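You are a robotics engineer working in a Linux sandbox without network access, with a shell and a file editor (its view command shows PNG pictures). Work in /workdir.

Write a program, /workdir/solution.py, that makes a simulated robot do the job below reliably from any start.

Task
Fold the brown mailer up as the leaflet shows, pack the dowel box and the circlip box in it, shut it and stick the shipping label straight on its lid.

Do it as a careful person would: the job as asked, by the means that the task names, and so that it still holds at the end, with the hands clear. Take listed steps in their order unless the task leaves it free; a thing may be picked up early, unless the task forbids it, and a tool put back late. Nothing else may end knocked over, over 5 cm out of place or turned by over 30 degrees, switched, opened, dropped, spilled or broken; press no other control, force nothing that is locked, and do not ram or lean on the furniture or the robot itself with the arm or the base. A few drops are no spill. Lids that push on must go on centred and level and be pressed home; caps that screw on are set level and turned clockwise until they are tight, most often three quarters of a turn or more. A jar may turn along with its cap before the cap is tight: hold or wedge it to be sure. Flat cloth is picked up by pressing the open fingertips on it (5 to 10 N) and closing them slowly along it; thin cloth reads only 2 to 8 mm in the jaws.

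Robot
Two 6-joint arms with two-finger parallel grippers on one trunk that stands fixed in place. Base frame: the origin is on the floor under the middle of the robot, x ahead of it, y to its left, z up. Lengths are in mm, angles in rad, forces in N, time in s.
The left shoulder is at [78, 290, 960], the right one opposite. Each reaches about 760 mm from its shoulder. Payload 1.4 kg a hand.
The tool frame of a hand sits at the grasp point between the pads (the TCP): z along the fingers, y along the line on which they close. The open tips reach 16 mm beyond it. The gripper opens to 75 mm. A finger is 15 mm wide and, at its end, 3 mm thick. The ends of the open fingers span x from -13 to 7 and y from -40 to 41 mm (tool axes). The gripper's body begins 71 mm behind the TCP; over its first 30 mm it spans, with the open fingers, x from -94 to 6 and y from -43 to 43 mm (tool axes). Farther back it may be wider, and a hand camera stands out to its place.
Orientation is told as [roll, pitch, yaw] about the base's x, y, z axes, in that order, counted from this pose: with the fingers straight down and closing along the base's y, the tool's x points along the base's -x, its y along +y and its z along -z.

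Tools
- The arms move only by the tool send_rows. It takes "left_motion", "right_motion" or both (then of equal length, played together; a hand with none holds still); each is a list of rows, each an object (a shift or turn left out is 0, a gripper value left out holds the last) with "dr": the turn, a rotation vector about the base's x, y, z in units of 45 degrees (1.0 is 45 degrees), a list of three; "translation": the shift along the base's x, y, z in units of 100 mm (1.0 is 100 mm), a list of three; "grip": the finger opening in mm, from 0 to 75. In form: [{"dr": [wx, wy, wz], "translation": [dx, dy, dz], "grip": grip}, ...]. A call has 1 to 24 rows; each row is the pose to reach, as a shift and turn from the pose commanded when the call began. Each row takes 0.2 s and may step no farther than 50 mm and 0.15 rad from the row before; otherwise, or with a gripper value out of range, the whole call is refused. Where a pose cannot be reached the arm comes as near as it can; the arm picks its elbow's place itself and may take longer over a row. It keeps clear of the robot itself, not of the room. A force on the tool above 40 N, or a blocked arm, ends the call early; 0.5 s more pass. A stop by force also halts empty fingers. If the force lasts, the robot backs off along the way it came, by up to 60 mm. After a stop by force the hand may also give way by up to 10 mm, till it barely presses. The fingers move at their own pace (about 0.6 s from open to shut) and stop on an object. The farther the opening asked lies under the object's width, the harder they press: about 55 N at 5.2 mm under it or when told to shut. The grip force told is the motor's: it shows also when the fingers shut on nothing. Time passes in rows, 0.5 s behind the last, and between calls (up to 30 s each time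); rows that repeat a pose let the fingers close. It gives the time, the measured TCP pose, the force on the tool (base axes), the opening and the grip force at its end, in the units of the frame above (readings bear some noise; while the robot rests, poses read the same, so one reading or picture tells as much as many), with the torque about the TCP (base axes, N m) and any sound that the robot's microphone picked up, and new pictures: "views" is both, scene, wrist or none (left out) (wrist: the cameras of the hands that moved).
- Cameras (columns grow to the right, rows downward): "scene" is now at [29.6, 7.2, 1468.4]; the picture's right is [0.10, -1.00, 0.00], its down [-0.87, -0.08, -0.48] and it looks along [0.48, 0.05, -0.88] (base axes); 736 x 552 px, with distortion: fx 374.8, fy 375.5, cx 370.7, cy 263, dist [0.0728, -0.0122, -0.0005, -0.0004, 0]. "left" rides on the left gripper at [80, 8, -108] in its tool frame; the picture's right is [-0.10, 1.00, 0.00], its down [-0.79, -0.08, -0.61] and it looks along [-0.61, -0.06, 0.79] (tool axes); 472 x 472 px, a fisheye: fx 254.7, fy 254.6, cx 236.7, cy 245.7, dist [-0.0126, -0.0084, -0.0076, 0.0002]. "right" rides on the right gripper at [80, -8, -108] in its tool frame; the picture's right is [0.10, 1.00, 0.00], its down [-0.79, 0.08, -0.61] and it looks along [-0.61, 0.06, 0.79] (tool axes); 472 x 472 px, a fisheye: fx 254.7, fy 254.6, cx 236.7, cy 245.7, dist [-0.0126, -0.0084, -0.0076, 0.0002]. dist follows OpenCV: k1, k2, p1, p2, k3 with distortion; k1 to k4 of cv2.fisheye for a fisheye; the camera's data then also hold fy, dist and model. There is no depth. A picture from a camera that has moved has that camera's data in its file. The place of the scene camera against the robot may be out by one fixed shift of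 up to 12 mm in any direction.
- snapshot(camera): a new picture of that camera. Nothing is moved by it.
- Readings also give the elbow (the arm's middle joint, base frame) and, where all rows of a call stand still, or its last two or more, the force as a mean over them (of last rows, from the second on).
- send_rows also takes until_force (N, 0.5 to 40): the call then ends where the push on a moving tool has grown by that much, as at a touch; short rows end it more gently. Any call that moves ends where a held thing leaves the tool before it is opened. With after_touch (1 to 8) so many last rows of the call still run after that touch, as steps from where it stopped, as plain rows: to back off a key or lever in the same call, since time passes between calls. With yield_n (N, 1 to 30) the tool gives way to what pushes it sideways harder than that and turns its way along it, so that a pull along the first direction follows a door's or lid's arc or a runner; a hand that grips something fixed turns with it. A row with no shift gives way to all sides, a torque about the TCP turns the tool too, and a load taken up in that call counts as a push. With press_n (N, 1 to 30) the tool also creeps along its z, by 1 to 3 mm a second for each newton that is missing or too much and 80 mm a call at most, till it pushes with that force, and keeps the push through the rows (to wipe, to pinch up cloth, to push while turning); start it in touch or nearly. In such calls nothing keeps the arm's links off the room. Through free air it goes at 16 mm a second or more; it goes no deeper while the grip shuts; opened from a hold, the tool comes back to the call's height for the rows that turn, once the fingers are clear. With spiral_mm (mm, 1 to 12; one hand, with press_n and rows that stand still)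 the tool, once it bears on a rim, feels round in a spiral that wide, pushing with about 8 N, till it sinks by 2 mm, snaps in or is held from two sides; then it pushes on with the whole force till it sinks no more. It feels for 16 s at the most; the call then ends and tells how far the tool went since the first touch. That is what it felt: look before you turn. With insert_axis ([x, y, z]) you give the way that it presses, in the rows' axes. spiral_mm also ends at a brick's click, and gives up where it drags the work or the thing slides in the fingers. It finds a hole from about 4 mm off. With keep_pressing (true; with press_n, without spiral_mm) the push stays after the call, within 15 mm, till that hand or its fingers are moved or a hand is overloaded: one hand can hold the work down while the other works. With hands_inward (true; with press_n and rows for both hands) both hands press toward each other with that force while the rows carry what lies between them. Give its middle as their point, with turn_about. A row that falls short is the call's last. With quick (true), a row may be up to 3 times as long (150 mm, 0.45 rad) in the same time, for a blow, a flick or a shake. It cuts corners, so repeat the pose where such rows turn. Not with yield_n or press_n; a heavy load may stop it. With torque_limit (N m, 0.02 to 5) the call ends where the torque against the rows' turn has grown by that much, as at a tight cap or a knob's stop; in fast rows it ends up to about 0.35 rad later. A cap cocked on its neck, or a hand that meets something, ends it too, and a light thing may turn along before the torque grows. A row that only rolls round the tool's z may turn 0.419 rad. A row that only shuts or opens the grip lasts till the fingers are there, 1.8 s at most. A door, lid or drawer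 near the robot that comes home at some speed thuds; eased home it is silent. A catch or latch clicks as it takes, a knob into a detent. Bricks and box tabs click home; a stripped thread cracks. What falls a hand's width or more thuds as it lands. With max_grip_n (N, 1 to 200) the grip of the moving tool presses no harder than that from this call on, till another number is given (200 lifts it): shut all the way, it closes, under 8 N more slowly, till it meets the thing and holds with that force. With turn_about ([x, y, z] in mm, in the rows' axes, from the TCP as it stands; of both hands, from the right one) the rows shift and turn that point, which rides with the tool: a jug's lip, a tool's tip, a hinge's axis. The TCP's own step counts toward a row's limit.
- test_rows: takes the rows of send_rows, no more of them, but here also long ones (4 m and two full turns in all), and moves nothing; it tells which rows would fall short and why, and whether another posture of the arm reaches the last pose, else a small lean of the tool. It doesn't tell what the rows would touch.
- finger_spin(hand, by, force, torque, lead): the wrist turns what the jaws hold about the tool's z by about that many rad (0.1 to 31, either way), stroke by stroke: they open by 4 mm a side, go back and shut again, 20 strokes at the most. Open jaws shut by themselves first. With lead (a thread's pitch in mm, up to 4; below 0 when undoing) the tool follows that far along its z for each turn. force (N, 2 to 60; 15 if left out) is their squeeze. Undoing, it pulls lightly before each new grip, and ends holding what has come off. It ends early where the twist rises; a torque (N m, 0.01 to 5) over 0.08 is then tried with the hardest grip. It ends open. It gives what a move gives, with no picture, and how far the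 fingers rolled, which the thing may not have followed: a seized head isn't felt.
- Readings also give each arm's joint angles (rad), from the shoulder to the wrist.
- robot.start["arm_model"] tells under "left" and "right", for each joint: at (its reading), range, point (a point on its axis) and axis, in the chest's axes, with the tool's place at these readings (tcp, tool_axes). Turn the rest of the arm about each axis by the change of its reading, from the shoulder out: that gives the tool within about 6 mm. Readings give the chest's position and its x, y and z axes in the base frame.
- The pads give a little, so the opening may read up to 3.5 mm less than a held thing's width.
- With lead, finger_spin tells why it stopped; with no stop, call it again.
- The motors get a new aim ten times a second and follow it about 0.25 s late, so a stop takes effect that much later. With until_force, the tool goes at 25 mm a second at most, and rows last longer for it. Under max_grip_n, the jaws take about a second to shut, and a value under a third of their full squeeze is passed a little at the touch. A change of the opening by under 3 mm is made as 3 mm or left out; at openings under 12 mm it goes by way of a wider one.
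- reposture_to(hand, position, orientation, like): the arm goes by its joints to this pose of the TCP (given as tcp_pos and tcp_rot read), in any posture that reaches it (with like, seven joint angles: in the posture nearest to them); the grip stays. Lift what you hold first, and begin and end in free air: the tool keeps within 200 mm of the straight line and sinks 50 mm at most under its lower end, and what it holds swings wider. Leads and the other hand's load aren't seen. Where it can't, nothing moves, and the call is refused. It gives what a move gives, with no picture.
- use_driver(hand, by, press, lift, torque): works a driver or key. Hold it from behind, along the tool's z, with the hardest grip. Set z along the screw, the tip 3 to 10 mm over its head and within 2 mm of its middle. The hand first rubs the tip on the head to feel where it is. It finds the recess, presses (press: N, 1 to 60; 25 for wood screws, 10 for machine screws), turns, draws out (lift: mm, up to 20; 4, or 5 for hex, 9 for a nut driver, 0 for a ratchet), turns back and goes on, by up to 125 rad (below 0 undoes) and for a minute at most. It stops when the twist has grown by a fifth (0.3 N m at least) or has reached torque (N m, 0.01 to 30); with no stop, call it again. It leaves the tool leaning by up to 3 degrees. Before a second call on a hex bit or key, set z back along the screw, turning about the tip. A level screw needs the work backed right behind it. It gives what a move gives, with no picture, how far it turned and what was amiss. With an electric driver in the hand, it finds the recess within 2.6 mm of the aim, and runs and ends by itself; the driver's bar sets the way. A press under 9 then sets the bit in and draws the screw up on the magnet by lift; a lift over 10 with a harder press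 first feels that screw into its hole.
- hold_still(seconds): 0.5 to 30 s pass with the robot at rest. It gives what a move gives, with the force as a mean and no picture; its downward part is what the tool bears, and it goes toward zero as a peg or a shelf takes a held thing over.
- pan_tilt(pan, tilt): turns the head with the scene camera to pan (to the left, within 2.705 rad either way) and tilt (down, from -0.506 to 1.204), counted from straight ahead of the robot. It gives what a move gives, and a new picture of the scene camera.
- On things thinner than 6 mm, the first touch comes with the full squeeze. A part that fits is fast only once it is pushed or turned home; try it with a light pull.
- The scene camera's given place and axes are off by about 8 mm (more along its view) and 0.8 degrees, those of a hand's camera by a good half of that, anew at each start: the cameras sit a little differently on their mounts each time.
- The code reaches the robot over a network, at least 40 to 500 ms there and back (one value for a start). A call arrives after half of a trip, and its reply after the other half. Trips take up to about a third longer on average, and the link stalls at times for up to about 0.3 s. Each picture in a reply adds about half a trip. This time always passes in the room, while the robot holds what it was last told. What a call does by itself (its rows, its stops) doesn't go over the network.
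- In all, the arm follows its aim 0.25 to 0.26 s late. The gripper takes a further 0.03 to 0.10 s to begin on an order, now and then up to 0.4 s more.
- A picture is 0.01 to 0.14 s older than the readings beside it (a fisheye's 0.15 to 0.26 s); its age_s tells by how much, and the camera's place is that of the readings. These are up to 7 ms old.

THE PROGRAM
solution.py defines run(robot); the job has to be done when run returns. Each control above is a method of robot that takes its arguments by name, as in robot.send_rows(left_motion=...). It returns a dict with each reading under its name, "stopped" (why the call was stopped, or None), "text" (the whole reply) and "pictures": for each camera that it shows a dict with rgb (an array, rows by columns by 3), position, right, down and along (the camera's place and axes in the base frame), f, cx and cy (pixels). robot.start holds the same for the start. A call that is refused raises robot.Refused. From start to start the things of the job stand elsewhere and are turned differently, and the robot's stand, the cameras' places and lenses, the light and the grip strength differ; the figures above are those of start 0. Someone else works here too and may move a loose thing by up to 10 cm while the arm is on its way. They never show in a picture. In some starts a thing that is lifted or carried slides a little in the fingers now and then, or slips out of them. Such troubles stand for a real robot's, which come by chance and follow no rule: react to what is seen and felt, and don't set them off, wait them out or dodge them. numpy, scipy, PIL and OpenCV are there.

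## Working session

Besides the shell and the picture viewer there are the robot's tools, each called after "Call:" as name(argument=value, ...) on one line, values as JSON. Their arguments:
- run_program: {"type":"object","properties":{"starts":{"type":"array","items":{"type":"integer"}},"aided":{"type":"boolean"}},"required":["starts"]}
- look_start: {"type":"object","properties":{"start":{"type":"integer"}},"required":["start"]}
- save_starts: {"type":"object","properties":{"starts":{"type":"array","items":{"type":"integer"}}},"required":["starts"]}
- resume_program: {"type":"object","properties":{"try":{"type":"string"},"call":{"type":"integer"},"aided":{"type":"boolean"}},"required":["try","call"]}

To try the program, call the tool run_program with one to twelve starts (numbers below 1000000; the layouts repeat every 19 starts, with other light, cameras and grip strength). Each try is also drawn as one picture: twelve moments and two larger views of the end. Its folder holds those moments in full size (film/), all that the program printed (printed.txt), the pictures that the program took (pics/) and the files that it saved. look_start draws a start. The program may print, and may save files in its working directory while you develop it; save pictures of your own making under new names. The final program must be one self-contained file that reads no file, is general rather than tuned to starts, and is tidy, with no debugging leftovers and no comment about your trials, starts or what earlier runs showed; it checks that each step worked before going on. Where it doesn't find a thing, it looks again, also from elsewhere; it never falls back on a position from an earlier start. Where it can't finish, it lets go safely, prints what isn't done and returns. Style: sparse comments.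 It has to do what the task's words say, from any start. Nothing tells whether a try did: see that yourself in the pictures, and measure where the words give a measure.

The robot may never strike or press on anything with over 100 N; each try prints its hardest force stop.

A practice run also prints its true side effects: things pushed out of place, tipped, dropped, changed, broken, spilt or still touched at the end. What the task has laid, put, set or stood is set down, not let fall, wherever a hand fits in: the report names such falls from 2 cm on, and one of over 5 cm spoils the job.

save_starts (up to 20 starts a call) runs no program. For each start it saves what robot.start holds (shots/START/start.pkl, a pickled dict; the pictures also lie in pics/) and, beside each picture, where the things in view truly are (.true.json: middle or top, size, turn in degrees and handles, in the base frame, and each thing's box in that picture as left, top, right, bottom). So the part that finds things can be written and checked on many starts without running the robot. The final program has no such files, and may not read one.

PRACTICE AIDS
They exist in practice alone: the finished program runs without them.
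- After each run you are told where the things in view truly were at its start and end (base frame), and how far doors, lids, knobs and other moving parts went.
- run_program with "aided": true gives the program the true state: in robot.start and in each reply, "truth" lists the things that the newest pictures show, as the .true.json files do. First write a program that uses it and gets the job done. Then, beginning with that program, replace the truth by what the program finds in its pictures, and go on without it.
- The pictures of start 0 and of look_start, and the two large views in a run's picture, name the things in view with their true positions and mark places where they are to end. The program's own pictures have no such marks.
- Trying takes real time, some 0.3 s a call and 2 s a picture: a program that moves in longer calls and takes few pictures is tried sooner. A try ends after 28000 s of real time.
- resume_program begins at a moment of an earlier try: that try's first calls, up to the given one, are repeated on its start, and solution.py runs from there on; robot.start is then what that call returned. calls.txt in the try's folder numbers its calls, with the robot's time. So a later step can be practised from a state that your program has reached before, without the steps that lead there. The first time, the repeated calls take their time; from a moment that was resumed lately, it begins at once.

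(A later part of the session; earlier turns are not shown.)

```bash
cd /workdir && cat src/i_job.py
```

```text
# ---------------------------------------------------------------- the job

ONE_LAYER, TWO_LAYERS = (1.0, 3.9), (3.3, 8.0)
SHUT, *AJAR = ({'lid': lid, 'tuck': tuck} for lid, tuck in ((90, 88), (72, 90), (60, 75), (60, 10)))
HEAD_TILT = 1.08


def expect(condition, trouble):
    if not condition:
        raise Unfinished(trouble)


class Job:
    """The steps of the job. `first` is the hand that begins the folding."""

    def __init__(self, robot):
        self.body = Body(robot)
        self.sight = Sight(list(self.body.arms.values()))
        self.mailer = self.room = self.label = self.first = self.label_grasp = None
        self.boxes, self.pinches, self.exits = {}, {}, {}

    # ---- moving in the mailer's frame

    def placed(self, side, ways):
        return [way.placed(self.mailer.frame, side) for way in ways]

    def move(self, side, ways, wait=0):
        self.body.move({side: self.placed(side, ways)}, wait)

    def travel(self, side, way, height=110):
        self.body.travel({side: way.placed(self.mailer.frame, side)}, TABLE + height)

    def lag(self, side, way):
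        return self.body.lag(side, *self.placed(side, [way])) @ self.mailer.frame[:3, :3] * (side, 1, 1)

    def rest(self, side):
        self.travel(side, REST)

    def pinch(self, side, ways, layers=ONE_LAYER):
        self.move(side, ways, wait=3)
        return layers[0] < self.body.gap(side) < layers[1]

    def press(self, side, way, height=100):
        self.travel(side, way.but(12 * UP, force=TCP), height)
        self.body.holds[side] = self.body.press(side, way.placed(self.mailer.frame, side))
        self.exits[side] = [way.but(force=TCP, pace=20), way.but(28 * UP, force=TCP, pace=20)]

    def hold(self, side, way, leave):
        """The hand, which has pinched the card, takes over the holding."""
        self.pinches[side], self.exits[side] = way, leave
        self.renew_hold(side)

    def renew_hold(self, side):
        self.body.holds[side], = self.placed(side, [self.pinches[side]])
        self.body.move({side: [self.body.holds[side]]}, wait=1)

    def release(self, side):
        if self.body.holds.pop(side, None):
            self.move(side, self.exits.pop(side))

    def hold_front(self, side, angle):
        self.hold(side, by_front_wall(angle).but(force=-13 * UP, pace=8), leave_front(angle))

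    def take_front(self, side, angle):
        for _ in range(3):
            way = by_front_wall(angle)
            self.travel(side, way.but(45 * UP, grip=34))
            self.move(side, [way])
            if self.pinch(side, [way.but(grip=0)]):
                self.hold_front(side, angle)
                return self.hand_over(side)
            self.move(side, [way.but(grip=34), way.but(45 * UP)])
            self.rest(side)
            self.look()
        raise Unfinished('the front wall could not be gripped')

    def take_lid(self, side, lean, force):
        for _ in range(3):
            far, near = reach_for_lid(self.mailer.folds['back'], self.mailer.folds['lid'])
            self.travel(side, far)
            self.move(side, [near])
            if self.pinch(side, [near.but(grip=30), near.but(grip=0)]):
                way = LID_GRIP.hold(lean, force)
                if -side in self.body.holds:
                    self.move(side, [way.but(force=(0, -6, -4))], wait=2)
                for push in (0, 2, 4):
                    self.hold(side, way.but(force=way.force - (0, push, 0)), LID_GRIP.leave(lean))
                    if self.lag(side, way)[1] < 5:
                        break
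                self.fold({'back': 91, 'lid': lean - 1})
                return self.hand_over(side)
            self.move(side, [near, far])
            self.look({'back': 10, 'lid': 15})
        raise Unfinished('the lid could not be gripped')

    def hand_over(self, side):
        if -side in self.body.holds:
            self.release(-side)
            self.rest(-side)
        self.look()

    def carry(self, stage, angle):
        """The hand on the front wall slides the mailer to a place that suits the stage."""
        side, = self.body.holds
        goal = self.room.best_place(stage)
        way = by_front_wall(angle).but(force=-1.5 * UP, pace=12)
        for _ in range(2):
            if self.room.suits(self.mailer.place, goal, stage):
                return
            self.rest(-side)
            places = np.linspace(self.mailer.place, self.mailer.place + wrapped(goal - self.mailer.place), 6)
            path = pushing([way.placed(planar(place), side) for place in places], 1.5)
            self.body.move({side: path}, wait=1)
            self.body.holds[side] = path[-1].but(self.body.lag(side, path[-1]) * (-1, -1, 0))
            self.body.move({side: [self.body.holds[side]]}, wait=1)
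            self.mailer = Mailer(goal, self.mailer.folds)
            self.look(reach=20)
            self.renew_hold(side)

    # ---- looking

    def view(self, side=None):
        arm = self.body.arms.get(side)
        return self.sight.view(self.body.call('snapshot', camera=arm.name if arm else 'scene'), arm)

    def fold(self, folds):
        self.mailer = self.mailer.changed(folds)

    def look(self, doubts=(), reach=10, choices=()):
        """Brings the mailer's place up to date, and the folds that are in doubt or may be any of the choices."""
        view = self.view()
        mailer = self.mailer.changed(choices[0] if choices else ())
        mailer, share = fit_shape([view], mailer, doubts, reach)
        if choices:
            mailer = max((mailer.changed(folds) for folds in choices), key=lambda shape: likeness(view, shape))
            mailer, share = fit_shape([view], mailer, {**dict.fromkeys(choices[0], 6), **dict(doubts)}, 6)
        if share < 0.5:
            mailer, _ = search(view, mailer, range(-30, 31, 3), 130)
            mailer, share = fit_shape([view], mailer, doubts, reach)
        expect(share > 0.3, 'the mailer is not seen as it should be')
        self.mailer = mailer
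        return view

    def park(self, sides=SIDES, height=200):
        self.body.travel({side: PARKED.placed(FACING, side) for side in sides}, TABLE + height)

    def find(self, name, finder, view):
        """What the finder sees in the view, or else with the hands away and the head turned."""
        found = finder(view)
        if found is None:
            self.park()
            for pan in (0, -0.35, 0.35):
                self.body.call('pan_tilt', pan=pan, tilt=HEAD_TILT)
                found = finder(self.view())
                if found:
                    break
            self.body.call('pan_tilt', pan=0, tilt=HEAD_TILT)
        expect(found, f'the {name} was not found')
        return found

    def find_box(self, name, view):
        return self.find(name, lambda seen: find_box(seen, *BOXES[name][:2]), view)

    def find_label(self, view):
        start = self.label or Block((500, 0, 0), LABEL_SIZE, shift(0, 0, FEEDER_TOP), 'paper')
        return self.find('label', lambda seen: find_label(seen, start, 110 if self.label else 540), view)

    def calibrate(self, looks, views=()):
        views = list(views)
        for way in looks:
            self.body.travel({side: way.placed(FACING, side) for side in SIDES}, TABLE + 100)
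            self.body.dwell(0.5)
            views += [self.view(side) for side in SIDES]
        self.mailer = self.sight.learn(views, self.mailer)

    def survey(self):
        self.park()
        self.body.call('pan_tilt', pan=0, tilt=HEAD_TILT)
        view = self.view()
        self.mailer = self.find('mailer', find_blank, view)
        self.calibrate(LOOKS, [view])
        expect(min(map(self.sight.count, self.body.arms.values())) >= 2, 'the hands\' cameras did not see the mailer')
        self.label = self.find_label(view)
        self.room = Room(self.body.arms, find_table(view, self.mailer.place), self.find('leaflet', find_leaflet, view),
                         self.label)
        self.boxes = {name: self.find_box(name, view) for name in BOXES}
        self.label_grasp = self.room.label_grasp(self.label)

        def cost(side):
            stages = (front_stage(side), back_stage(side), side_stage(-side, True))
            turn = wrapped(stages[0].usual[2] - self.mailer.place[2])
            return sum(self.room.cost(self.room.best_place(stage), stage) for stage in stages) + abs(turn) / 45

        self.first = min(SIDES, key=cost)

    # ---- the boxes

    def others(self, name, mailer=None):
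        """What stands in the way of a hand at that box, with the open mailer in that frame."""
        blocks = [box for other, box in self.boxes.items() if other != name]
        return blocks + [Block((0, y, 0), size, mailer) for y, size in STANDING_SIZES if mailer is not None]

    def pick_box(self, name, box, grasp):
        """Tells whether the box came up in the hand."""
        body = self.body
        body.travel({RIGHT: grasp.but((-12, 0, 75), grip=75, pace=30).placed(box.frame)})
        body.dwell(0.5)
        view = self.view(RIGHT)
        seen, value = search(view, box, range(-10, 11, 5), 20, 2)
        seen, share = fit_shape([view], seen, reach=6)
        if value < 0.5 or share < 0.35:
            return False
        way = grasp.but(grip=box.size[1] + 22).placed(seen.frame)
        body.move({RIGHT: [way.but(22 * UP, pace=25), way]}, wait=1)
        body.move({RIGHT: [way.but(-body.lag(RIGHT, way) * 0.7, grip=0)]}, wait=4)
        if self.holds_box(name):
            body.move({RIGHT: [way.but(40 * UP, grip=None, pace=15)]})
        if not self.holds_box(name):
            body.move({RIGHT: [way.but(20 * UP, grip=75), way.but(75 * UP, grip=75, pace=25)]})
        return self.holds_box(name)

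    def holds_box(self, name):
        return abs(self.body.gap(RIGHT) + 1 - BOXES[name][0][1]) < 4

    def put_box(self, name, grasp, T, height, opening):
        """Sets the held box down in that frame, from that height."""
        body, (size, colour, _) = self.body, BOXES[name]
        above = grasp.placed(T).but(height * UP, pace=25)
        body.travel({RIGHT: above}, above.point[2])
        for _ in range(3):
            body.move({RIGHT: [above]}, wait=1)
            if not self.holds_box(name):
                return None
            held = Block((0, 0, 0), size, body.pose(RIGHT) @ inverse(grasp.pose), colour)
            held, share = fit_shape([self.view(RIGHT)], held, reach=10)
            way = grasp.placed(T @ shift(-held.place[0] * (share > 0.4), 0, 0))
            way = way.but(-body.lag(RIGHT, above) * (0.7, 0.7, 0))
            body.move({RIGHT: [way.but(height * UP), way.but(12 * UP, pace=14), way.but(force=-2 * UP, pace=4)]}, wait=1)
            if body.lag(RIGHT, way)[2] < 24:
                body.move({RIGHT: [way.but(grip=size[1] + opening)]}, wait=2)
                return body.move({RIGHT: [way.but(20 * UP), way.but(height * UP, pace=20)]})
        raise Unfinished(f'the {name} could not be set down')

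    def stage_box(self, name, swept, mailer):
        """Sees to it that the box lies clear of those points and can be gripped beside the open mailer."""
        body, room = self.body, self.room
        for _ in range(5):
            box = self.boxes[name] = self.find_box(name, self.view())
            later = self.others(name, mailer)
            if box.distance(swept).min() > 22 and room.best_grasp(box, later)[0] < 8:
                return
            now = later if self.mailer.folds['back'] > 45 else self.others(name)
            cost, box, grasp = room.best_grasp(box, now, (PACKING_PITCH, -5, 12))
            if cost > 10 and np.hypot(*(box.place[:2] - body.arms[RIGHT].base[:2])) > 520:
                above, *ways = room.pull(box)
                body.travel({RIGHT: above})
                body.move({RIGHT: ways})
            elif self.pick_box(name, box, grasp):
                self.put_box(name, grasp, room.parking(box, grasp, later, swept).frame, 40, 20)
            self.park([RIGHT], 110)
        self.boxes[name] = self.find_box(name, self.view())

    def clear_table(self):
        """Moves the boxes that lie where the mailer or a hand will pass."""
        room, first = self.room, self.first
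        stages = [front_stage(first), back_stage(first), ear_stage(), side_stage(-first, True),
                  side_stage(first, False), self.label_grasp[-1]]
        places = [room.best_place(stage) for stage in stages]
        dragged = [between(self.mailer.place, places[0], t) for t in np.linspace(0.1, 1, 10)]
        swept = room.swept(stages + [Stage([])] * len(dragged), places + dragged)
        self.park()
        for name in sorted(BOXES, key=lambda name: self.boxes[name].place[0]):
            self.stage_box(name, swept, planar(places[-1]))

    # ---- folding

    def drag_blank(self):
        stage = front_stage(self.first)
        goal = self.room.best_place(stage)
        aside = {side: Way((235, 330, 130), hand(50, -20), grip=0, pace=45).placed(FACING, side) for side in SIDES}
        self.body.travel(aside)
        self.look(reach=14)
        for _ in range(12):
            before = self.mailer.place
            if self.room.suits(before, goal, stage):
                break
            paths, end = self.room.drag_stroke(self.mailer.place, goal)
            self.body.travel({side: path[0].but(12 * UP, force=TCP, pace=30) for side, path in paths.items()},
                             TABLE + 50)
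            self.body.move({side: [path[0].but(-2 * UP, force=TCP, pace=5), path[0].but(force=-6 * UP, pace=8), *path,
                                   path[-1].but(force=-UP), path[-1].but(25 * UP, force=TCP)]
                            for side, path in paths.items()})
            self.body.travel(aside, TABLE + 60)
            self.mailer = Mailer(end)
            self.look(reach=20)
            near = (abs(wrapped(goal - self.mailer.place)) < (20, 20, 7)).all()
            if near and (abs(wrapped(self.mailer.place - before)) < (3, 3, 1)).all():
                break
        else:
            raise Unfinished('the mailer could not be brought within reach')
        self.calibrate(LOOKS[1:3], [self.view()])

    def hook(self, side, hook):
        """Tells whether the pad got under the flap's edge."""
        self.travel(side, hook.above, 95)
        self.move(side, hook.land)
        self.move(side, hook.pick)
        if self.lag(side, hook.pick[-1]) @ hook.out > -14:
            self.move(side, hook.walk)
            if self.lag(side, hook.walk[-1]) @ hook.out > -14:
                return True
        self.move(side, [hook.above.but(30 * UP)])
        return False

    def raise_front(self):
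        side = self.first
        self.rest(side)
        self.press(-side, PRESS_BACK)
        for _ in range(6):
            self.look({'back': 3})
            if self.hook(side, FRONT_HOOK):
                self.move(side, TIP_FLOOR, wait=1)
                if self.pinch(side, PINCH_FRONT):
                    break
            self.rest(side)
        else:
            raise Unfinished('the front wall could not be lifted')
        self.release(-side)
        self.move(-side, CLEAR_OF_BACK)
        self.move(side, LOWER_FLOOR, wait=1)
        self.fold({'front': 89, 'back': 42})
        self.look({'back': 8})
        self.press(-side, PRESS_FLOOR, 120)
        self.move(side, FRONT_OVER, wait=2)
        self.body.dwell(6)
        self.move(side, FRONT_BACK)
        self.fold({'front': 89, ('front ear', RIGHT): -42, ('front ear', LEFT): -42})
        self.look({'back': 5})
        if self.pinch(side, REGRIP_FRONT):
            self.hold_front(side, 88)
            self.hand_over(side)
        else:
            self.move(side, leave_front(88))
            self.take_front(side, 88)

    def raise_back(self):
        side = -self.first
        self.carry(back_stage(self.first), 88)
        raised = {'back': 82, 'lid': -30, **{('back ear', end): -13 for end in SIDES}}
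        for _ in range(3):
            far, near, *pinch = reach_for_wing(self.mailer.folds['back'], self.mailer.folds['lid'])
            self.travel(side, far, 120)
            self.move(side, [near], wait=1)
            if self.pinch(side, pinch):
                self.move(side, BACK_OVER, wait=1)
                self.body.dwell(6)
                self.move(side, BACK_BACK)
            else:
                self.move(side, [near, far])
            self.rest(side)
            self.look({'back': 8, 'lid': 8}, choices=[raised, {**dict.fromkeys(raised, 0), 'back': 42}])
            if self.mailer.folds['back'] > 68:
                return
        raise Unfinished('the back wall could not be raised')

    def fold_ear(self, side, ear):
        end = EARS[ear]
        for _ in range(3):
            near, push, leave = ear_paths(end, self.mailer.folds['back' if end > 0 else 'front'])
            self.travel(side, near[0])
            self.move(side, near[1:] + push, wait=1)
            self.body.dwell(3)
            self.move(side, leave)
            self.rest(side)
            self.look({'back': 8, 'lid': 6}, choices=[{(ear, side): angle} for angle in range(90, -50, -15)])
            if self.mailer.folds[ear, side] > 65:
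                return
        raise Unfinished(f'a {ear} could not be folded in')

    def fold_ears(self):
        self.carry(ear_stage(), 88)
        for side in (-self.first, self.first):
            if side in self.body.holds:
                self.take_front(-side, 88)
            for ear in EARS:
                self.fold_ear(side, ear)

    def raise_side(self, side):
        for _ in range(4):
            if self.hook(side, SIDE_HOOK):
                self.move(side, CURL, wait=1)
                if self.pinch(side, [PINCH_SIDE]):
                    self.move(side, RAISE_SIDE, wait=1)
                    self.move(side, LEAVE_SIDE + BEHIND_SIDE[:1])
                    self.fold(side_folds(side, 44, 8, 5))
                    self.look({'back': 5, 'lid': 5})
                    return
            self.rest(side)
            self.look()
        raise Unfinished('a side wall could not be lifted')

    def roll_side(self, side):
        """Tells whether the inner wall went down inside."""
        self.move(side, BEHIND_SIDE + ROLL_OVER, wait=1)
        for path in (ROLL_DOWN[:2], ROLL_DOWN[2:]):
            self.move(side, path, wait=1)
            if self.lag(side, path[-1])[2] > 13:
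                self.move(side, [ROLL_OVER[-1].but(35 * UP, force=TCP, pace=20)])
                return False
        return True

    def seat_side(self, side):
        """Tells whether the tabs clicked; at the end the hand's body bears on the wall's top."""
        clicks = self.body.clicks
        for start in (SWING_SIDE, [], SQUEEZE_SIDE, [], SQUEEZE_SIDE):
            with suppress(Stopped):
                self.move(side, start + SEAT_SIDE)
            if self.body.clicks > clicks:
                break
        self.move(side, OFF_SIDE)
        return self.body.clicks > clicks

    def latch_side(self, side):
        locked = {**side_folds(side), **ear_folds(90, [side])}
        sprung = [side_folds(side, 50, 38, inner) for inner in (15, 40, 68)]
        for _ in range(4):
            self.renew_hold(-side)
            self.fold({'back': 91, 'lid': -27})
            stands = self.mailer.folds['outer', side] > 75
            self.travel(side, OFF_SIDE[-1] if stands else BEHIND_SIDE[0], 95)
            if stands:
                self.move(side, OFF_SIDE[2:3])
            clicked = (stands or self.roll_side(side)) and self.seat_side(side)
            self.rest(side)
            self.look({'back': 5, 'lid': 5}, choices=[locked, *sprung])
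            if clicked and self.mailer.folds['outer', side] > 75:
                self.fold({**locked, 'front': 89, 'back': 91})
                return
        raise Unfinished('an inner wall did not lock')

    def first_side(self):
        side = -self.first
        self.carry(side_stage(side, True), 88)
        self.take_lid(-side, -25, 12)
        self.raise_side(side)
        self.latch_side(side)

    def second_side(self):
        side = self.first
        self.take_front(-side, 93)
        self.carry(side_stage(side, False), 93)
        self.raise_side(side)
        self.latch_side(side)

    def pack_box(self, name):
        _, colour, place = BOXES[name]
        for _ in range(5):
            self.stage_box(name, apply(self.mailer.frame, FLOOR_CORNERS), self.mailer.frame)
            _, box, grasp = self.room.best_grasp(self.boxes[name], self.others(name, self.mailer.frame))
            if self.pick_box(name, box, grasp):
                self.look({'lid': 8})
                T = self.mailer.frame
                if apply(inverse(T), box.frame[:3, 3])[0] > 160:
                    beside = grasp.placed(T @ planar((220, -15, place[2]), 40))
                    self.body.travel({RIGHT: beside}, beside.point[2])
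                self.put_box(name, grasp, T @ planar(place, CARD), 86, 7)
            self.park([RIGHT], 110)
            view = self.look({'lid': 8})
            if colour_inside(view, self.mailer, colour) > 250:
                return self.boxes.pop(name)
        raise Unfinished(f'the {name} is not in the mailer')

    def pack(self):
        self.carry(self.label_grasp[-1], 93)
        for side in SIDES:
            self.release(side)
        self.park()
        self.look({'lid': 8})
        for name in BOXES:
            self.pack_box(name)

    # ---- the lid

    def fold_wing(self, side):
        grip, (near, sweep) = WING_GRIPS[side], WINGS[side]
        for _ in range(3):
            self.travel(side, near[0], 130)
            self.move(side, near[1:])
            self.move(side, sweep)
            if self.pinch(side, [grip.way(0, grip=0, pace=6)], TWO_LAYERS):
                self.hold(side, grip.hold(0, 18 if grip.flip > 0 else 12), grip.leave(0))
                self.fold({('wing', side): 172})
                return
            self.move(side, grip.leave(0))
            self.look()
        raise Unfinished('a wing of the lid could not be folded')

    def fold_wings(self):
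        self.take_lid(LEFT, 0, 18)
        self.fold_wing(RIGHT)
        self.release(LEFT)
        self.move(LEFT, [Way((200, 20, 190), hand(yaw, 0)) for yaw in (60, 0, -40)])
        self.look()
        self.fold_wing(LEFT)
        self.release(RIGHT)
        self.fold({('wing', RIGHT): 104})
        self.look()

    def fold_tuck(self):
        self.move(RIGHT, REACH_TUCK[:-1])
        for effort in (1.15, 1.45, 1.75):
            self.move(RIGHT, REACH_TUCK[-1:])
            for path in ([way.but(force=effort * way.force) for way in SWEEP_TUCK[:4]], SWEEP_TUCK[4:]):
                self.body.move({RIGHT: self.placed(RIGHT, path)}, wait=1, share=0.55)
                if self.lag(RIGHT, path[-1])[1] > 13:
                    self.move(RIGHT, [path[-1].but((0, 40, 0), grip=68, force=TCP, pace=20)])
                    break
            else:
                return
        raise Unfinished('the tuck flap could not be folded')

    def shut_lid(self):
        body = self.body
        self.fold_tuck()
        turning = [WING_GRIPS[LEFT].hold(lean, 10) for lean in HALF_SHUT]
        body.move({RIGHT: self.placed(RIGHT, STEER_HALF), LEFT: self.placed(LEFT, turning)}, wait=1)
        del body.holds[LEFT]
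        self.move(LEFT, LEAVE_HALF)
        self.move(LEFT, [Way((190, 40, 150), hand(yaw, 0, roll), grip=0) for yaw, roll in ((-60, 25), (0, 20), (50, 5))]
                  + REACH_BACK)
        self.fold({'lid': 41, 'tuck': 114, ('wing', LEFT): 103})
        self.look()
        stop = BACKSTOP.but(force=(0, -3, 0))
        body.move({RIGHT: self.placed(RIGHT, STEER_DOWN + TUCK_IN),
                   LEFT: self.placed(LEFT, [stop] * len(STEER_DOWN) + [BACKSTOP] * len(TUCK_IN))}, wait=1)
        body.move({RIGHT: self.placed(RIGHT, OFF_LID),
                   LEFT: self.placed(LEFT, [BACKSTOP.but((20, 20, 10), pace=25), BACKSTOP.but((190, 11, 68), pace=25)])})
        self.fold({'lid': 84, 'tuck': 96})
        self.press(RIGHT, PRESS_LID, 90)
        self.release(RIGHT)
        self.rest(RIGHT)
        self.fold(SHUT)
        self.look()
        view = self.view(RIGHT)
        seen = fit_shape([view], self.mailer, reach=6)[0]
        expect(max((SHUT, *AJAR), key=lambda folds: likeness(view, seen.changed(folds))) is SHUT, 'the lid is not shut')

    # ---- the label

    def take_label(self):
        body, (heading, slope, *_) = self.body, self.label_grasp
        self.park([LEFT])
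        self.label = self.find_label(self.view())
        ways = [way.placed(self.label.frame) for way in taking_label(heading, slope)]
        body.travel({LEFT: ways[0]}, TABLE + 165)
        body.move({LEFT: ways[1:3]}, wait=1)
        body.move({LEFT: ways[3:4]}, wait=3)
        body.move({LEFT: ways[4:]}, wait=1)

    def label_on_lid(self):
        """The label's place in the mailer's frame, if it lies on the lid."""
        views = [self.view(), self.view(RIGHT)]
        label = Block((*LABEL_SPOT[:2], 0), LABEL_SIZE, self.mailer.frame @ shift(0, 0, HEIGHT), 'paper')
        starts = [label] + [search(view, label, range(-30, 31, 5), 30, 2)[0] for view in views]
        label, share = max((fit_shape(views, start, reach=8) for start in starts), key=lambda fit: fit[1])
        return label.place if share > 0.4 and sum(likeness(view, label) for view in views) > 150 else None

    def lay_label(self):
        """Lays the held label straight on the lid; gives the frame of the hand's path, if the label is there."""
        heading, _, slope, _ = self.label_grasp
        self.look()
        self.travel(RIGHT, WATCH)
        T = self.mailer.frame
        lay = [laying(angle, heading, slope) for angle in (43, 35, 25, 15, 5)]
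        self.body.travel({LEFT: lay[0].but(25 * UP).placed(T)}, TABLE + 160)
        for last in (False, False, True):
            self.body.move({LEFT: [way.placed(T) for way in (lay[0].but(25 * UP), *lay)]}, wait=1)
            place = self.label_on_lid()
            if place is not None and (last or (abs(place - LAID) < (12, 8, 5)).all()):
                return T
            self.body.move({LEFT: [way.placed(T) for way in (*lay[::-1], lay[0].but(25 * UP))]})
            if place is None:
                return None
            T = T @ planar(LAID, 0) @ inverse(planar(place, 0))

    def stick_label(self):
        body, (heading, _, slope, _) = self.body, self.label_grasp
        for _ in range(3):
            self.take_label()
            T = self.lay_label()
            if T is not None:
                break
        else:
            raise Unfinished('the label did not come along')
        self.press(RIGHT, dab(0, 25))
        opened, *away = (way.placed(T) for way in leaving_label(heading, slope))
        body.move({LEFT: [opened]}, wait=3, share=0)
        body.move({LEFT: away}, share=0)
        self.park([LEFT], 150)
        for x, y in ((0, 0), (-18, -28), (18, -28), (18, 28), (-18, 28)):
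            self.release(RIGHT)
            self.press(RIGHT, dab(x, y), 75)
        self.release(RIGHT)
        self.travel(RIGHT, WATCH)
        self.look()
        place = self.label_on_lid()
        self.park()
        expect(place is not None and abs(place[2]) < 10, 'the label is not straight on the lid')

    def let_go(self):
        """Opens the hands where they are and lifts them away."""
        body = self.body
        body.holds.clear()
        for side in SIDES:
            here = Way(apply(body.pose(side), TIP), body.pose(side)[:3, :3], grip=min(body.gap(side) + 25, 75), pace=15)
            body.move({side: [here]}, wait=2)
            body.move({side: [here.but(body.pose(side)[:3, 2] * -40), here.but(body.pose(side)[:3, 2] * -40 + 60 * UP)]})

    def steps(self):
        return [('finding the things', self.survey), ('making room', self.clear_table),
                ('bringing the mailer within reach', self.drag_blank), ('the front wall', self.raise_front),
                ('the back wall', self.raise_back), ('the ears', self.fold_ears), ('one side', self.first_side),
                ('the other side', self.second_side), ('packing', self.pack), ('the wings', self.fold_wings),
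                ('shutting the lid', self.shut_lid), ('the label', self.stick_label)]


def run(robot):
    job = Job(robot)
    steps = job.steps()
    for done, (_, step) in enumerate(steps):
        try:
            step()
        except (Unfinished, robot.Refused) as trouble:
            print(f'Stopped because {trouble}. Not done: ' + ', '.join(name for name, _ in steps[done:]) + '.')
            with suppress(Unfinished, robot.Refused):
                job.let_go()
            return
    print('The mailer is folded, packed, shut and labelled.')
```

```bash
cd /workdir && cat src/b_arm.py src/c_mailer.py src/f_motion.py
```

```text
# ---------------------------------------------------------------- the arms

DOWN = np.diag([-1.0, 1.0, -1.0])
LOWEST = vec(-2.5, -1.515, 0.37, -1.515, -1.515, -2.039)
HIGHEST = vec(2.5, 2.039, 3.034, 1.515, 1.515, 2.039)
STIFFNESS = vec(80, 80, 80, 12, 10, 10)           # N m / rad, of the joints' control
FLEX = vec(1.0, 1.0, 1.5, 13, 13, 13) * 1e-3      # rad / N m, unseen by the motors
MASSES = vec(1.2, 0.85, 0.4, 0.35, 0.55)
WRIST_TO_TCP = vec(44, 0, 166.3)
CHEST_PLATE = Block((0, 0, 0), (320, 760, 16), shift(0, 0, 877))

FINGER = np.array([(7, 0, 16), (-13, 0, 13), (7, 3, 16), (-13, 3, 13), (6, 9, -9), (-33, 5, -9),
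                   (6, 18, -30), (-63, 8, -30), (6, 0, -52), (6, 28, -52), (-40, 28, -52),
                   (-94, 0, -50), (-94, 12, -50), (6, 33, -71), (-44, 33, -71), (-94, 33, -71)], float)
HAND = [cuboid((6, -44, -94), (-43, 0, 43), (-71, -85)), cylinder((-44, 0, -85), (-44, 0, -195), 30),
        cuboid((0, 35, 70), (-6, 6), (-114, -126)), cuboid((70, 102), (-20, 20), (-100, -136))]
WRIST = [cylinder((30, 0, 0), (100, 0, 0), 33), cylinder((60, 0, 0), (60, 0, 74), 30),
         cylinder((0, -38, 74), (0, 38, 74), 36)]
FOREARM = cylinder((0, 0, 45), (245, 0, 60), 42, 6)
UPPER_ARM = cylinder((0, 0, 0), (0, 0, 290), 55, 4)

# Errors of an arm: shift of its base, joint offsets, shift and turn of its camera.
ARM_ERROR = np.repeat([4, 0.015, 0.045, 5, 0.008], 3)


class Arm:
    """Kinematics of one arm, with the errors found by calibration."""

    def __init__(self, side):
        self.side = side
        self.name = 'right' if side == RIGHT else 'left'
        self.base = vec(60, -300 * side, 960)
        self.error = np.zeros(len(ARM_ERROR))

    def joints(self, reply):
        a, s = reply[self.name + '_joint angles'], self.side
        return vec(s * a[0], a[1], a[3], a[4], s * (np.pi / 2 - a[5]), -s * a[6])

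    def read_pose(self, reply):
        turn = Rotation.from_euler('xyz', reply[self.name + '_tcp_rot']).as_matrix()
        return frame(turn @ DOWN, reply[self.name + '_tcp_pos'])

    def links(self, q):
        """Frames of the upper arm, forearm, wrist, hand's shaft and tool."""
        a = np.degrees(np.moveaxis(q, -1, 0))
        upper = frame(rz(a[0]), self.base) @ frame(ry(a[1]), (20, 0, 0))
        fore = upper @ frame(ry(a[2] - 90), (0, 0, 264))
        wrist = fore @ frame(ry(a[3] - 90), (245, 0, 60)) @ shift(0, 0, -74)
        shaft = wrist @ frame(rx(a[4]))
        return upper, fore, wrist, shaft, shaft @ frame(rz(a[5]) @ DOWN) @ shift(*WRIST_TO_TCP)

    def forward(self, q):
        return self.links(q)[-1]

    def axes(self, q):
        upper, fore, wrist, shaft, tool = self.links(q)
        points = [self.base, upper[:3, 3], fore[:3, 3], apply(wrist, (0, 0, 74)), wrist[:3, 3], wrist[:3, 3]]
        return np.array(points), np.array([(0, 0, 1), *[upper[:3, 1]] * 3, wrist[:3, 0], shaft[:3, 2]]), tool

    def jacobian(self, q):
        points, axes, tool = self.axes(q)
        return np.vstack([np.cross(axes, tool[:3, 3] - points).T, axes.T])

    def solve(self, T):
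        """Joint angles for a pose or an array of poses; out of reach, the elbow is overstretched."""
        R = T[..., :3, :3]
        w = T[..., :3, 3] - R @ WRIST_TO_TCP - self.base
        swing = np.arctan2(w[..., 1], w[..., 0])
        M = rz(-np.degrees(swing)) @ R @ DOWN
        pitch = np.arctan2(M[..., 0, 2], M[..., 2, 2])
        x = np.hypot(w[..., 0], w[..., 1]) - 20 + 74 * np.sin(pitch)
        z = w[..., 2] + 74 * np.cos(pitch)
        fore = np.hypot(245, 60)
        stretch = (x * x + z * z - 264 ** 2 - fore ** 2) / (2 * 264 * fore)
        bend = np.arccos(np.clip(stretch, -1, 1)) - 2 * np.clip(stretch - 1, 0, 0.5)
        shoulder = np.arctan2(x, z) - np.arctan2(fore * np.sin(bend), 264 + fore * np.cos(bend))
        elbow = bend + np.arctan2(60, 245)
        return np.stack([swing, shoulder, elbow, pitch + np.pi - shoulder - elbow,
                         np.arcsin(np.clip(-M[..., 1, 2], -1, 1)), np.arctan2(M[..., 1, 0], M[..., 1, 1])], -1)

    def sag(self, q):
        p, axes, tool = self.axes(q)
        centres = np.array([(p[1] + p[2]) / 2, (p[2] + p[3]) / 2, (p[3] + p[4]) / 2, p[4],
                            apply(tool, (-40, 0, -100))])
        levers = np.array([MASSES[max(j - 1, 0):] @ (centres[max(j - 1, 0):] - p[j]) for j in range(6)])
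        return FLEX * (np.cross(levers, (0, 0, -9.81e-3)) * axes).sum(1)

    def true_joints(self, q, error=None):
        error = self.error if error is None else error
        return q + error[3:9] + self.sag(q)

    def true_pose(self, q, error=None):
        error = self.error if error is None else error
        return shift(*error[:3]) @ self.forward(self.true_joints(q, error))

    def joints_for(self, T):
        """Readings at which the tool truly is at T, leaving out the sag."""
        return self.solve(shift(*-self.error[:3]) @ T) - self.error[3:9]

    def nearest(self, T):
        """Readings within the joints' ranges that bring the tool truly nearest to T."""
        wanted = self.joints_for(T)
        wanted = wanted - self.sag(wanted)
        q, weight = np.clip(wanted, LOWEST, HIGHEST), np.repeat([1, 120], 3)
        for _ in range(0 if (q == wanted).all() else 4):
            slopes = np.vstack([weight[:, None] * self.jacobian(q), 15 * np.eye(6)])
            misses = np.r_[weight * difference(self.true_pose(q), T), np.zeros(6)]
            q = q + lsq_linear(slopes, misses, (LOWEST - q, HIGHEST - q), 'bvls').x
        return q

    def within(self, T):
        """The pose, bent to the joints' ranges where it lies beyond them."""
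        q = self.solve(T)
        return T if joint_room(q) > -1 else self.forward(np.clip(q, LOWEST, HIGHEST))

    def command(self, T, force, moment):
        """Pose to command so that the tool truly is at T and exerts that force and moment."""
        q = self.nearest(T)
        lead = self.jacobian(q).T @ np.r_[force, moment] / 1000 / STIFFNESS
        return self.forward(np.clip(q + lead / max(1, abs(lead).max() / 0.225), LOWEST, HIGHEST))

    def solids(self, q, opening):
        """Convex point sets that cover the fingers, hand, wrist, forearm and upper arm."""
        upper, fore, wrist, _, tool = [shift(*self.error[:3]) @ T for T in self.links(q)]
        finger = FINGER + (0, opening / 2, 0)
        return ([apply(tool, part) for part in (finger, finger * (1, -1, 1), *HAND)]
                + [apply(wrist, part) for part in WRIST] + [apply(fore, FOREARM), apply(upper, UPPER_ARM)])


def joint_room(q):
    return np.degrees(np.minimum(q - LOWEST, HIGHEST - q).min(-1))


# ---------------------------------------------------------------- the mailer

def both_halves(half):
    return half + [(-x, y) for x, y in half[::-1] if x]


def cut_out():
    """Panels of the blank: name -> parent, point on the crease, its axis, outline."""
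    panels = {
        'floor': (None, (0, 0), (1, 0), both_halves([(88, -54), (88, 54)])),
        'front': ('floor', (0, -54), (-1, 0),
                  both_halves([(0, -104.5), (7, -107.5), (10, -114.5), (85, -114.5), (85, -54)])),
        'back': ('floor', (0, 54), (1, 0), both_halves([(85, 54), (85, 115)])),
        'lid': ('back', (0, 115), (1, 0), both_halves([(78, 115), (78, 219.5)])),
        'tuck': ('lid', (0, 219.5), (1, 0), both_halves([(74, 219.5), (74, 255), (68.5, 267.5), (56, 273)])),
    }
    ear = [(85, 57.5), (131, 57.5), (135, 61.5), (135, 98), (110, 112.5), (85, 113.5)]
    inner = [(156, 51), (215.5, 48.5), (215.5, 38), (218.5, 37), (218.5, 20), (215.5, 19)]
    flaps = {
        'outer': ('floor', [(88, -55.5), (149.5, -55.5), (149.5, 55.5), (88, 55.5)]),
        'top': ('outer', [(149.5, -51), (156, -51), (156, 51), (149.5, 51)]),
        'inner': ('top', inner + [(x, -y) for x, y in inner[::-1]]),
        'front ear': ('front', [(x, -y) for x, y in ear]),
        'back ear': ('back', ear),
        'wing': ('lid', [(78, 117.5), (90, 120.5), (100, 127), (115, 143), (129.5, 163), (129.5, 195), (78, 214)]),
    }
    for side, (name, (parent, outline)) in product(SIDES, flaps.items()):
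        panels[name, side] = (parent if parent in panels else (parent, side), (outline[0][0] * side, 0),
                              (0, -side), [(x * side, y) for x, y in outline])
    return panels


PANELS = cut_out()
CARD = 3.0
RIMS = {name: along_outline([(x, y, 0) for x, y in panel[3]], 4) for name, panel in PANELS.items()}


class Mailer:
    """Where the mailer lies and how far each crease is folded."""

    ink = 'card'

    def __init__(self, place, folds=()):
        self.place = vec(*place)
        self.folds = {**dict.fromkeys(PANELS, 0.0), **dict(folds)}

    @property
    def frame(self):
        return planar(self.place)

    def changed(self, folds=(), by=(0, 0, 0)):
        return Mailer(self.place + by, {**self.folds, **dict(folds)})

    def outlines(self, layers=2):
        """Outline of each panel in the room, at so many depths in the card."""
        frames, outlines = {None: self.frame}, []
        for name, (parent, point, axis, _) in PANELS.items():
            R, p = rotation(vec(*axis, 0) * np.radians(self.folds[name])), vec(*point, CARD / 2)
            frames[name] = frames[parent] @ frame(R, p - R @ p)
            outlines += [apply(frames[name], RIMS[name] + UP * depth) for depth in np.linspace(0, CARD, layers)]
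        return outlines


# ---------------------------------------------------------------- motion

TIP = vec(7, 0, 16)        # the corner of the shut fingertips on the camera's side
TCP = vec(0, 0, 0)


class Way:
    """Puts the tool's point `at` on `point`, with that opening, exerting that force there and that couple.

    The hand gets there in rows of at most `pace` mm.
    """

    def __init__(self, point, turn, at=TIP, grip=None, force=(0, 0, 0), pace=30, couple=(0, 0, 0)):
        self.point, self.force, self.grip, self.pace = vec(*point), vec(*force), grip, pace
        self.pose = frame(turn, point) @ shift(*-vec(*at))
        self.moment = np.cross(self.point - self.pose[:3, 3], self.force) + couple

    def but(self, by=(0, 0, 0), **changes):
        at = apply(inverse(self.pose), self.point)
        values = {'grip': self.grip, 'force': self.force, 'pace': self.pace, **changes}
        return Way(self.point + by, self.pose[:3, :3], at, **values)

    def placed(self, T, side=RIGHT):
        """This way in the room, mirrored for the left hand."""
        way, mirror = copy(self), T @ np.diag([side, 1, 1, 1])
        way.pose = mirror @ self.pose @ np.diag([1, side, 1, 1])
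        way.point = apply(mirror, self.point)
        way.force, way.moment = mirror[:3, :3] @ self.force, side * mirror[:3, :3] @ self.moment
        return way

    def against(self, other, share):
        """Also bears a share of the other hand's force, of which the table takes the downward part."""
        way, load = copy(self), share * np.maximum(other.force, (-np.inf, -np.inf, 0))
        way.force = self.force - load
        way.moment = self.moment - np.cross(other.point - self.pose[:3, 3], load)
        return way


def pushing(ways, force):
    """The ways with that force added along their course."""
    course = np.gradient([way.point for way in ways], axis=0)
    return [way.but(force=way.force + force * d / max(np.linalg.norm(d), 0.5)) for way, d in zip(ways, course)]


def passage(arm, start, end, height):
    """Ways from a pose to a way: up to a height, across with the wrist turning as its joints allow, down."""
    a, b = (shift(0, 0, max(height - apply(T, TIP)[2], 0)) @ T for T in (start, end.pose))
    qa, qb = arm.solve(a), arm.solve(b)
    ways = [Way(apply(a, TIP) * (1 - t) + apply(b, TIP) * t, arm.forward(qa * (1 - t) + qb * t)[:3, :3], pace=45)
            for t in np.linspace(0, 1, int(abs(qb - qa).max() / 0.4) + 2)]
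    for way in ways[1:]:
        way.grip = end.grip
    return ways + [end]


def rows_needed(poses, pace, turn=0.138):
    steps = [difference(a, b) for a, b in zip(poses, poses[1:])]
    return int(max(max(np.linalg.norm(d[:3]) / pace, np.linalg.norm(d[3:]) / turn) for d in steps)) + 1


def opening(before, after, t):
    return after if before is None or after is None else before + (after - before) * t


class Body:
    """Moves the hands along ways, while a hand that holds the work keeps pressing on it."""

    def __init__(self, robot):
        self.robot, self.reply = robot, robot.start
        self.arms = {side: Arm(side) for side in SIDES}
        self.aims = {side: arm.read_pose(self.reply) for side, arm in self.arms.items()}
        self.holds = {}
        self.adrift = set()
        self.clicks = 0

    def call(self, control, **arguments):
        self.reply = {**self.reply, 'pictures': {}, **getattr(self.robot, control)(**arguments)}
        self.clicks += self.reply['text'].count('click')
        return self.reply

    def reading(self, side, name):
        return np.array(self.reply[f'{self.arms[side].name}_{name}'], float)

    def gap(self, side):
        return float(self.reading(side, 'finger_gap'))

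    def pose(self, side):
        return self.arms[side].true_pose(self.arms[side].joints(self.reply))

    def lag(self, side, way):
        """How far the way's point on the tool is from its place."""
        return apply(self.pose(side) @ inverse(way.pose), way.point) - way.point

    def move(self, paths, wait=0, share=0.7):
        """Plays paths of equal length (side -> ways), then stands still for so many rows."""
        leader = next(iter(paths.values()))
        for side, hold in self.holds.items():
            paths = {side: [hold.against(way, share) for way in leader], **paths}
        goals = [{side: (self.arms[side].command(way.pose, way.force, way.moment), way.grip, way.pace)
                  for side, way in zip(paths, ways)} for ways in zip(*paths.values())]
        goals += goals[-1:] * wait
        slips = bumps = 0
        while goals:
            rows, ends = self.rows_to(goals, 0.5 if bumps else 1)
            done = self.send(rows[:24])
            stop = self.reply['stopped']
            if stop and 'left the tool' in self.reply['text'] and slips < 5:
                slips += 1
            elif stop and not bumps:
                bumps += 1
            elif stop:
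                raise Stopped(f'a hand was stopped: {stop}')
            elif done < min(len(rows), 24):
                done = min(end for end in ends if end >= done)
            goals = goals[sum(end <= done for end in ends):]

    def rows_to(self, goals, speed):
        """Rows (side -> pose, grip) through the goals, and how many of them lead to each goal."""
        rows, ends, before = [], [], {side: (self.aims[side], None, 0) for side in goals[0]}
        for goal in goals:
            count = max(rows_needed([before[side][0], T], pace * speed) for side, (T, _, pace) in goal.items())
            for count in range(count, 3 * count + 1):
                poses = {side: [before[side][0], *(self.arms[side].within(blend(before[side][0], T, t))
                                                   for t in np.arange(1, count + 1) / count)]
                         for side, (T, _, _) in goal.items()}
                if max(rows_needed(path, 48, 0.146) for path in poses.values()) == 1:
                    break
            for i in range(1, count + 1):
                rows.append({side: (poses[side][i], opening(before[side][1], grip, i / count))
                             for side, (_, grip, _) in goal.items()})
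            ends.append(len(rows))
            before = goal
        return rows, ends

    def send(self, rows):
        """Gives the number of rows that were played."""
        motions = {}
        for side in rows[0]:
            motion = motions[self.arms[side].name + '_motion'] = []
            for T, grip in (row[side] for row in rows):
                d = difference(self.aims[side], T)
                motion.append({'translation': (d[:3] / 100).tolist(), 'dr': (d[3:] / (np.pi / 4)).tolist(),
                               **({} if grip is None else {'grip': float(np.clip(grip, 0, 75))})})
        reply = self.call('send_rows', **motions)
        stopped = re.search(r'stopped in row (\d+)', reply['text'])
        short = dict(re.findall(r'(left|right) hand out of reach\D*(\d+)', reply['text']))
        done = int(stopped.group(1)) - 1 if stopped else min(map(int, short.values()), default=len(rows))
        for side, arm in self.arms.items():
            if arm.name in short:
                self.adrift.add(side)
            if reply['stopped'] or arm.name in short:
                self.aims[side] = arm.read_pose(reply)
            elif side in rows[0]:
                self.aims[side] = rows[done - 1][side][0]
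        return done

    def travel(self, ends, height=TABLE + 110):
        """Takes free hands to their ways (side -> way) through the air."""
        paths = {side: passage(self.arms[side], self.pose(side), end, height) for side, end in ends.items()}
        count = max(map(len, paths.values()))
        self.move({side: path[:-1] + path[-2:-1] * (count - len(path)) + path[-1:] for side, path in paths.items()})
        for side in self.adrift & set(ends):
            self.adrift.remove(side)
            T = self.aims[side] = self.arms[side].read_pose(self.reply)
            with suppress(self.robot.Refused):
                self.call('reposture_to', hand=self.arms[side].name, position=T[:3, 3].tolist(),
                          orientation=Rotation.from_matrix(T[:3, :3] @ DOWN).as_euler('xyz').tolist())

    def press(self, side, way):
        """Lands on the way's point and presses down with its force; gives the way that does so."""
        part = way.but(force=0.55 * way.force, pace=12)
        self.move({side: [way.but(-2 * UP, force=TCP, pace=5), part]}, wait=1)
        arm = self.arms[side]
        softness = (arm.jacobian(arm.joints(self.reply))[2] ** 2 / STIFFNESS).sum() / 1000
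        excess = self.reading(side, 'force')[2] + part.force[2]
        way = way.but(UP * np.clip(excess * softness, -8, 8), pace=15)
        self.move({side: [way]}, wait=1)
        return way

    def dwell(self, seconds):
        self.call('hold_still', seconds=seconds)
```

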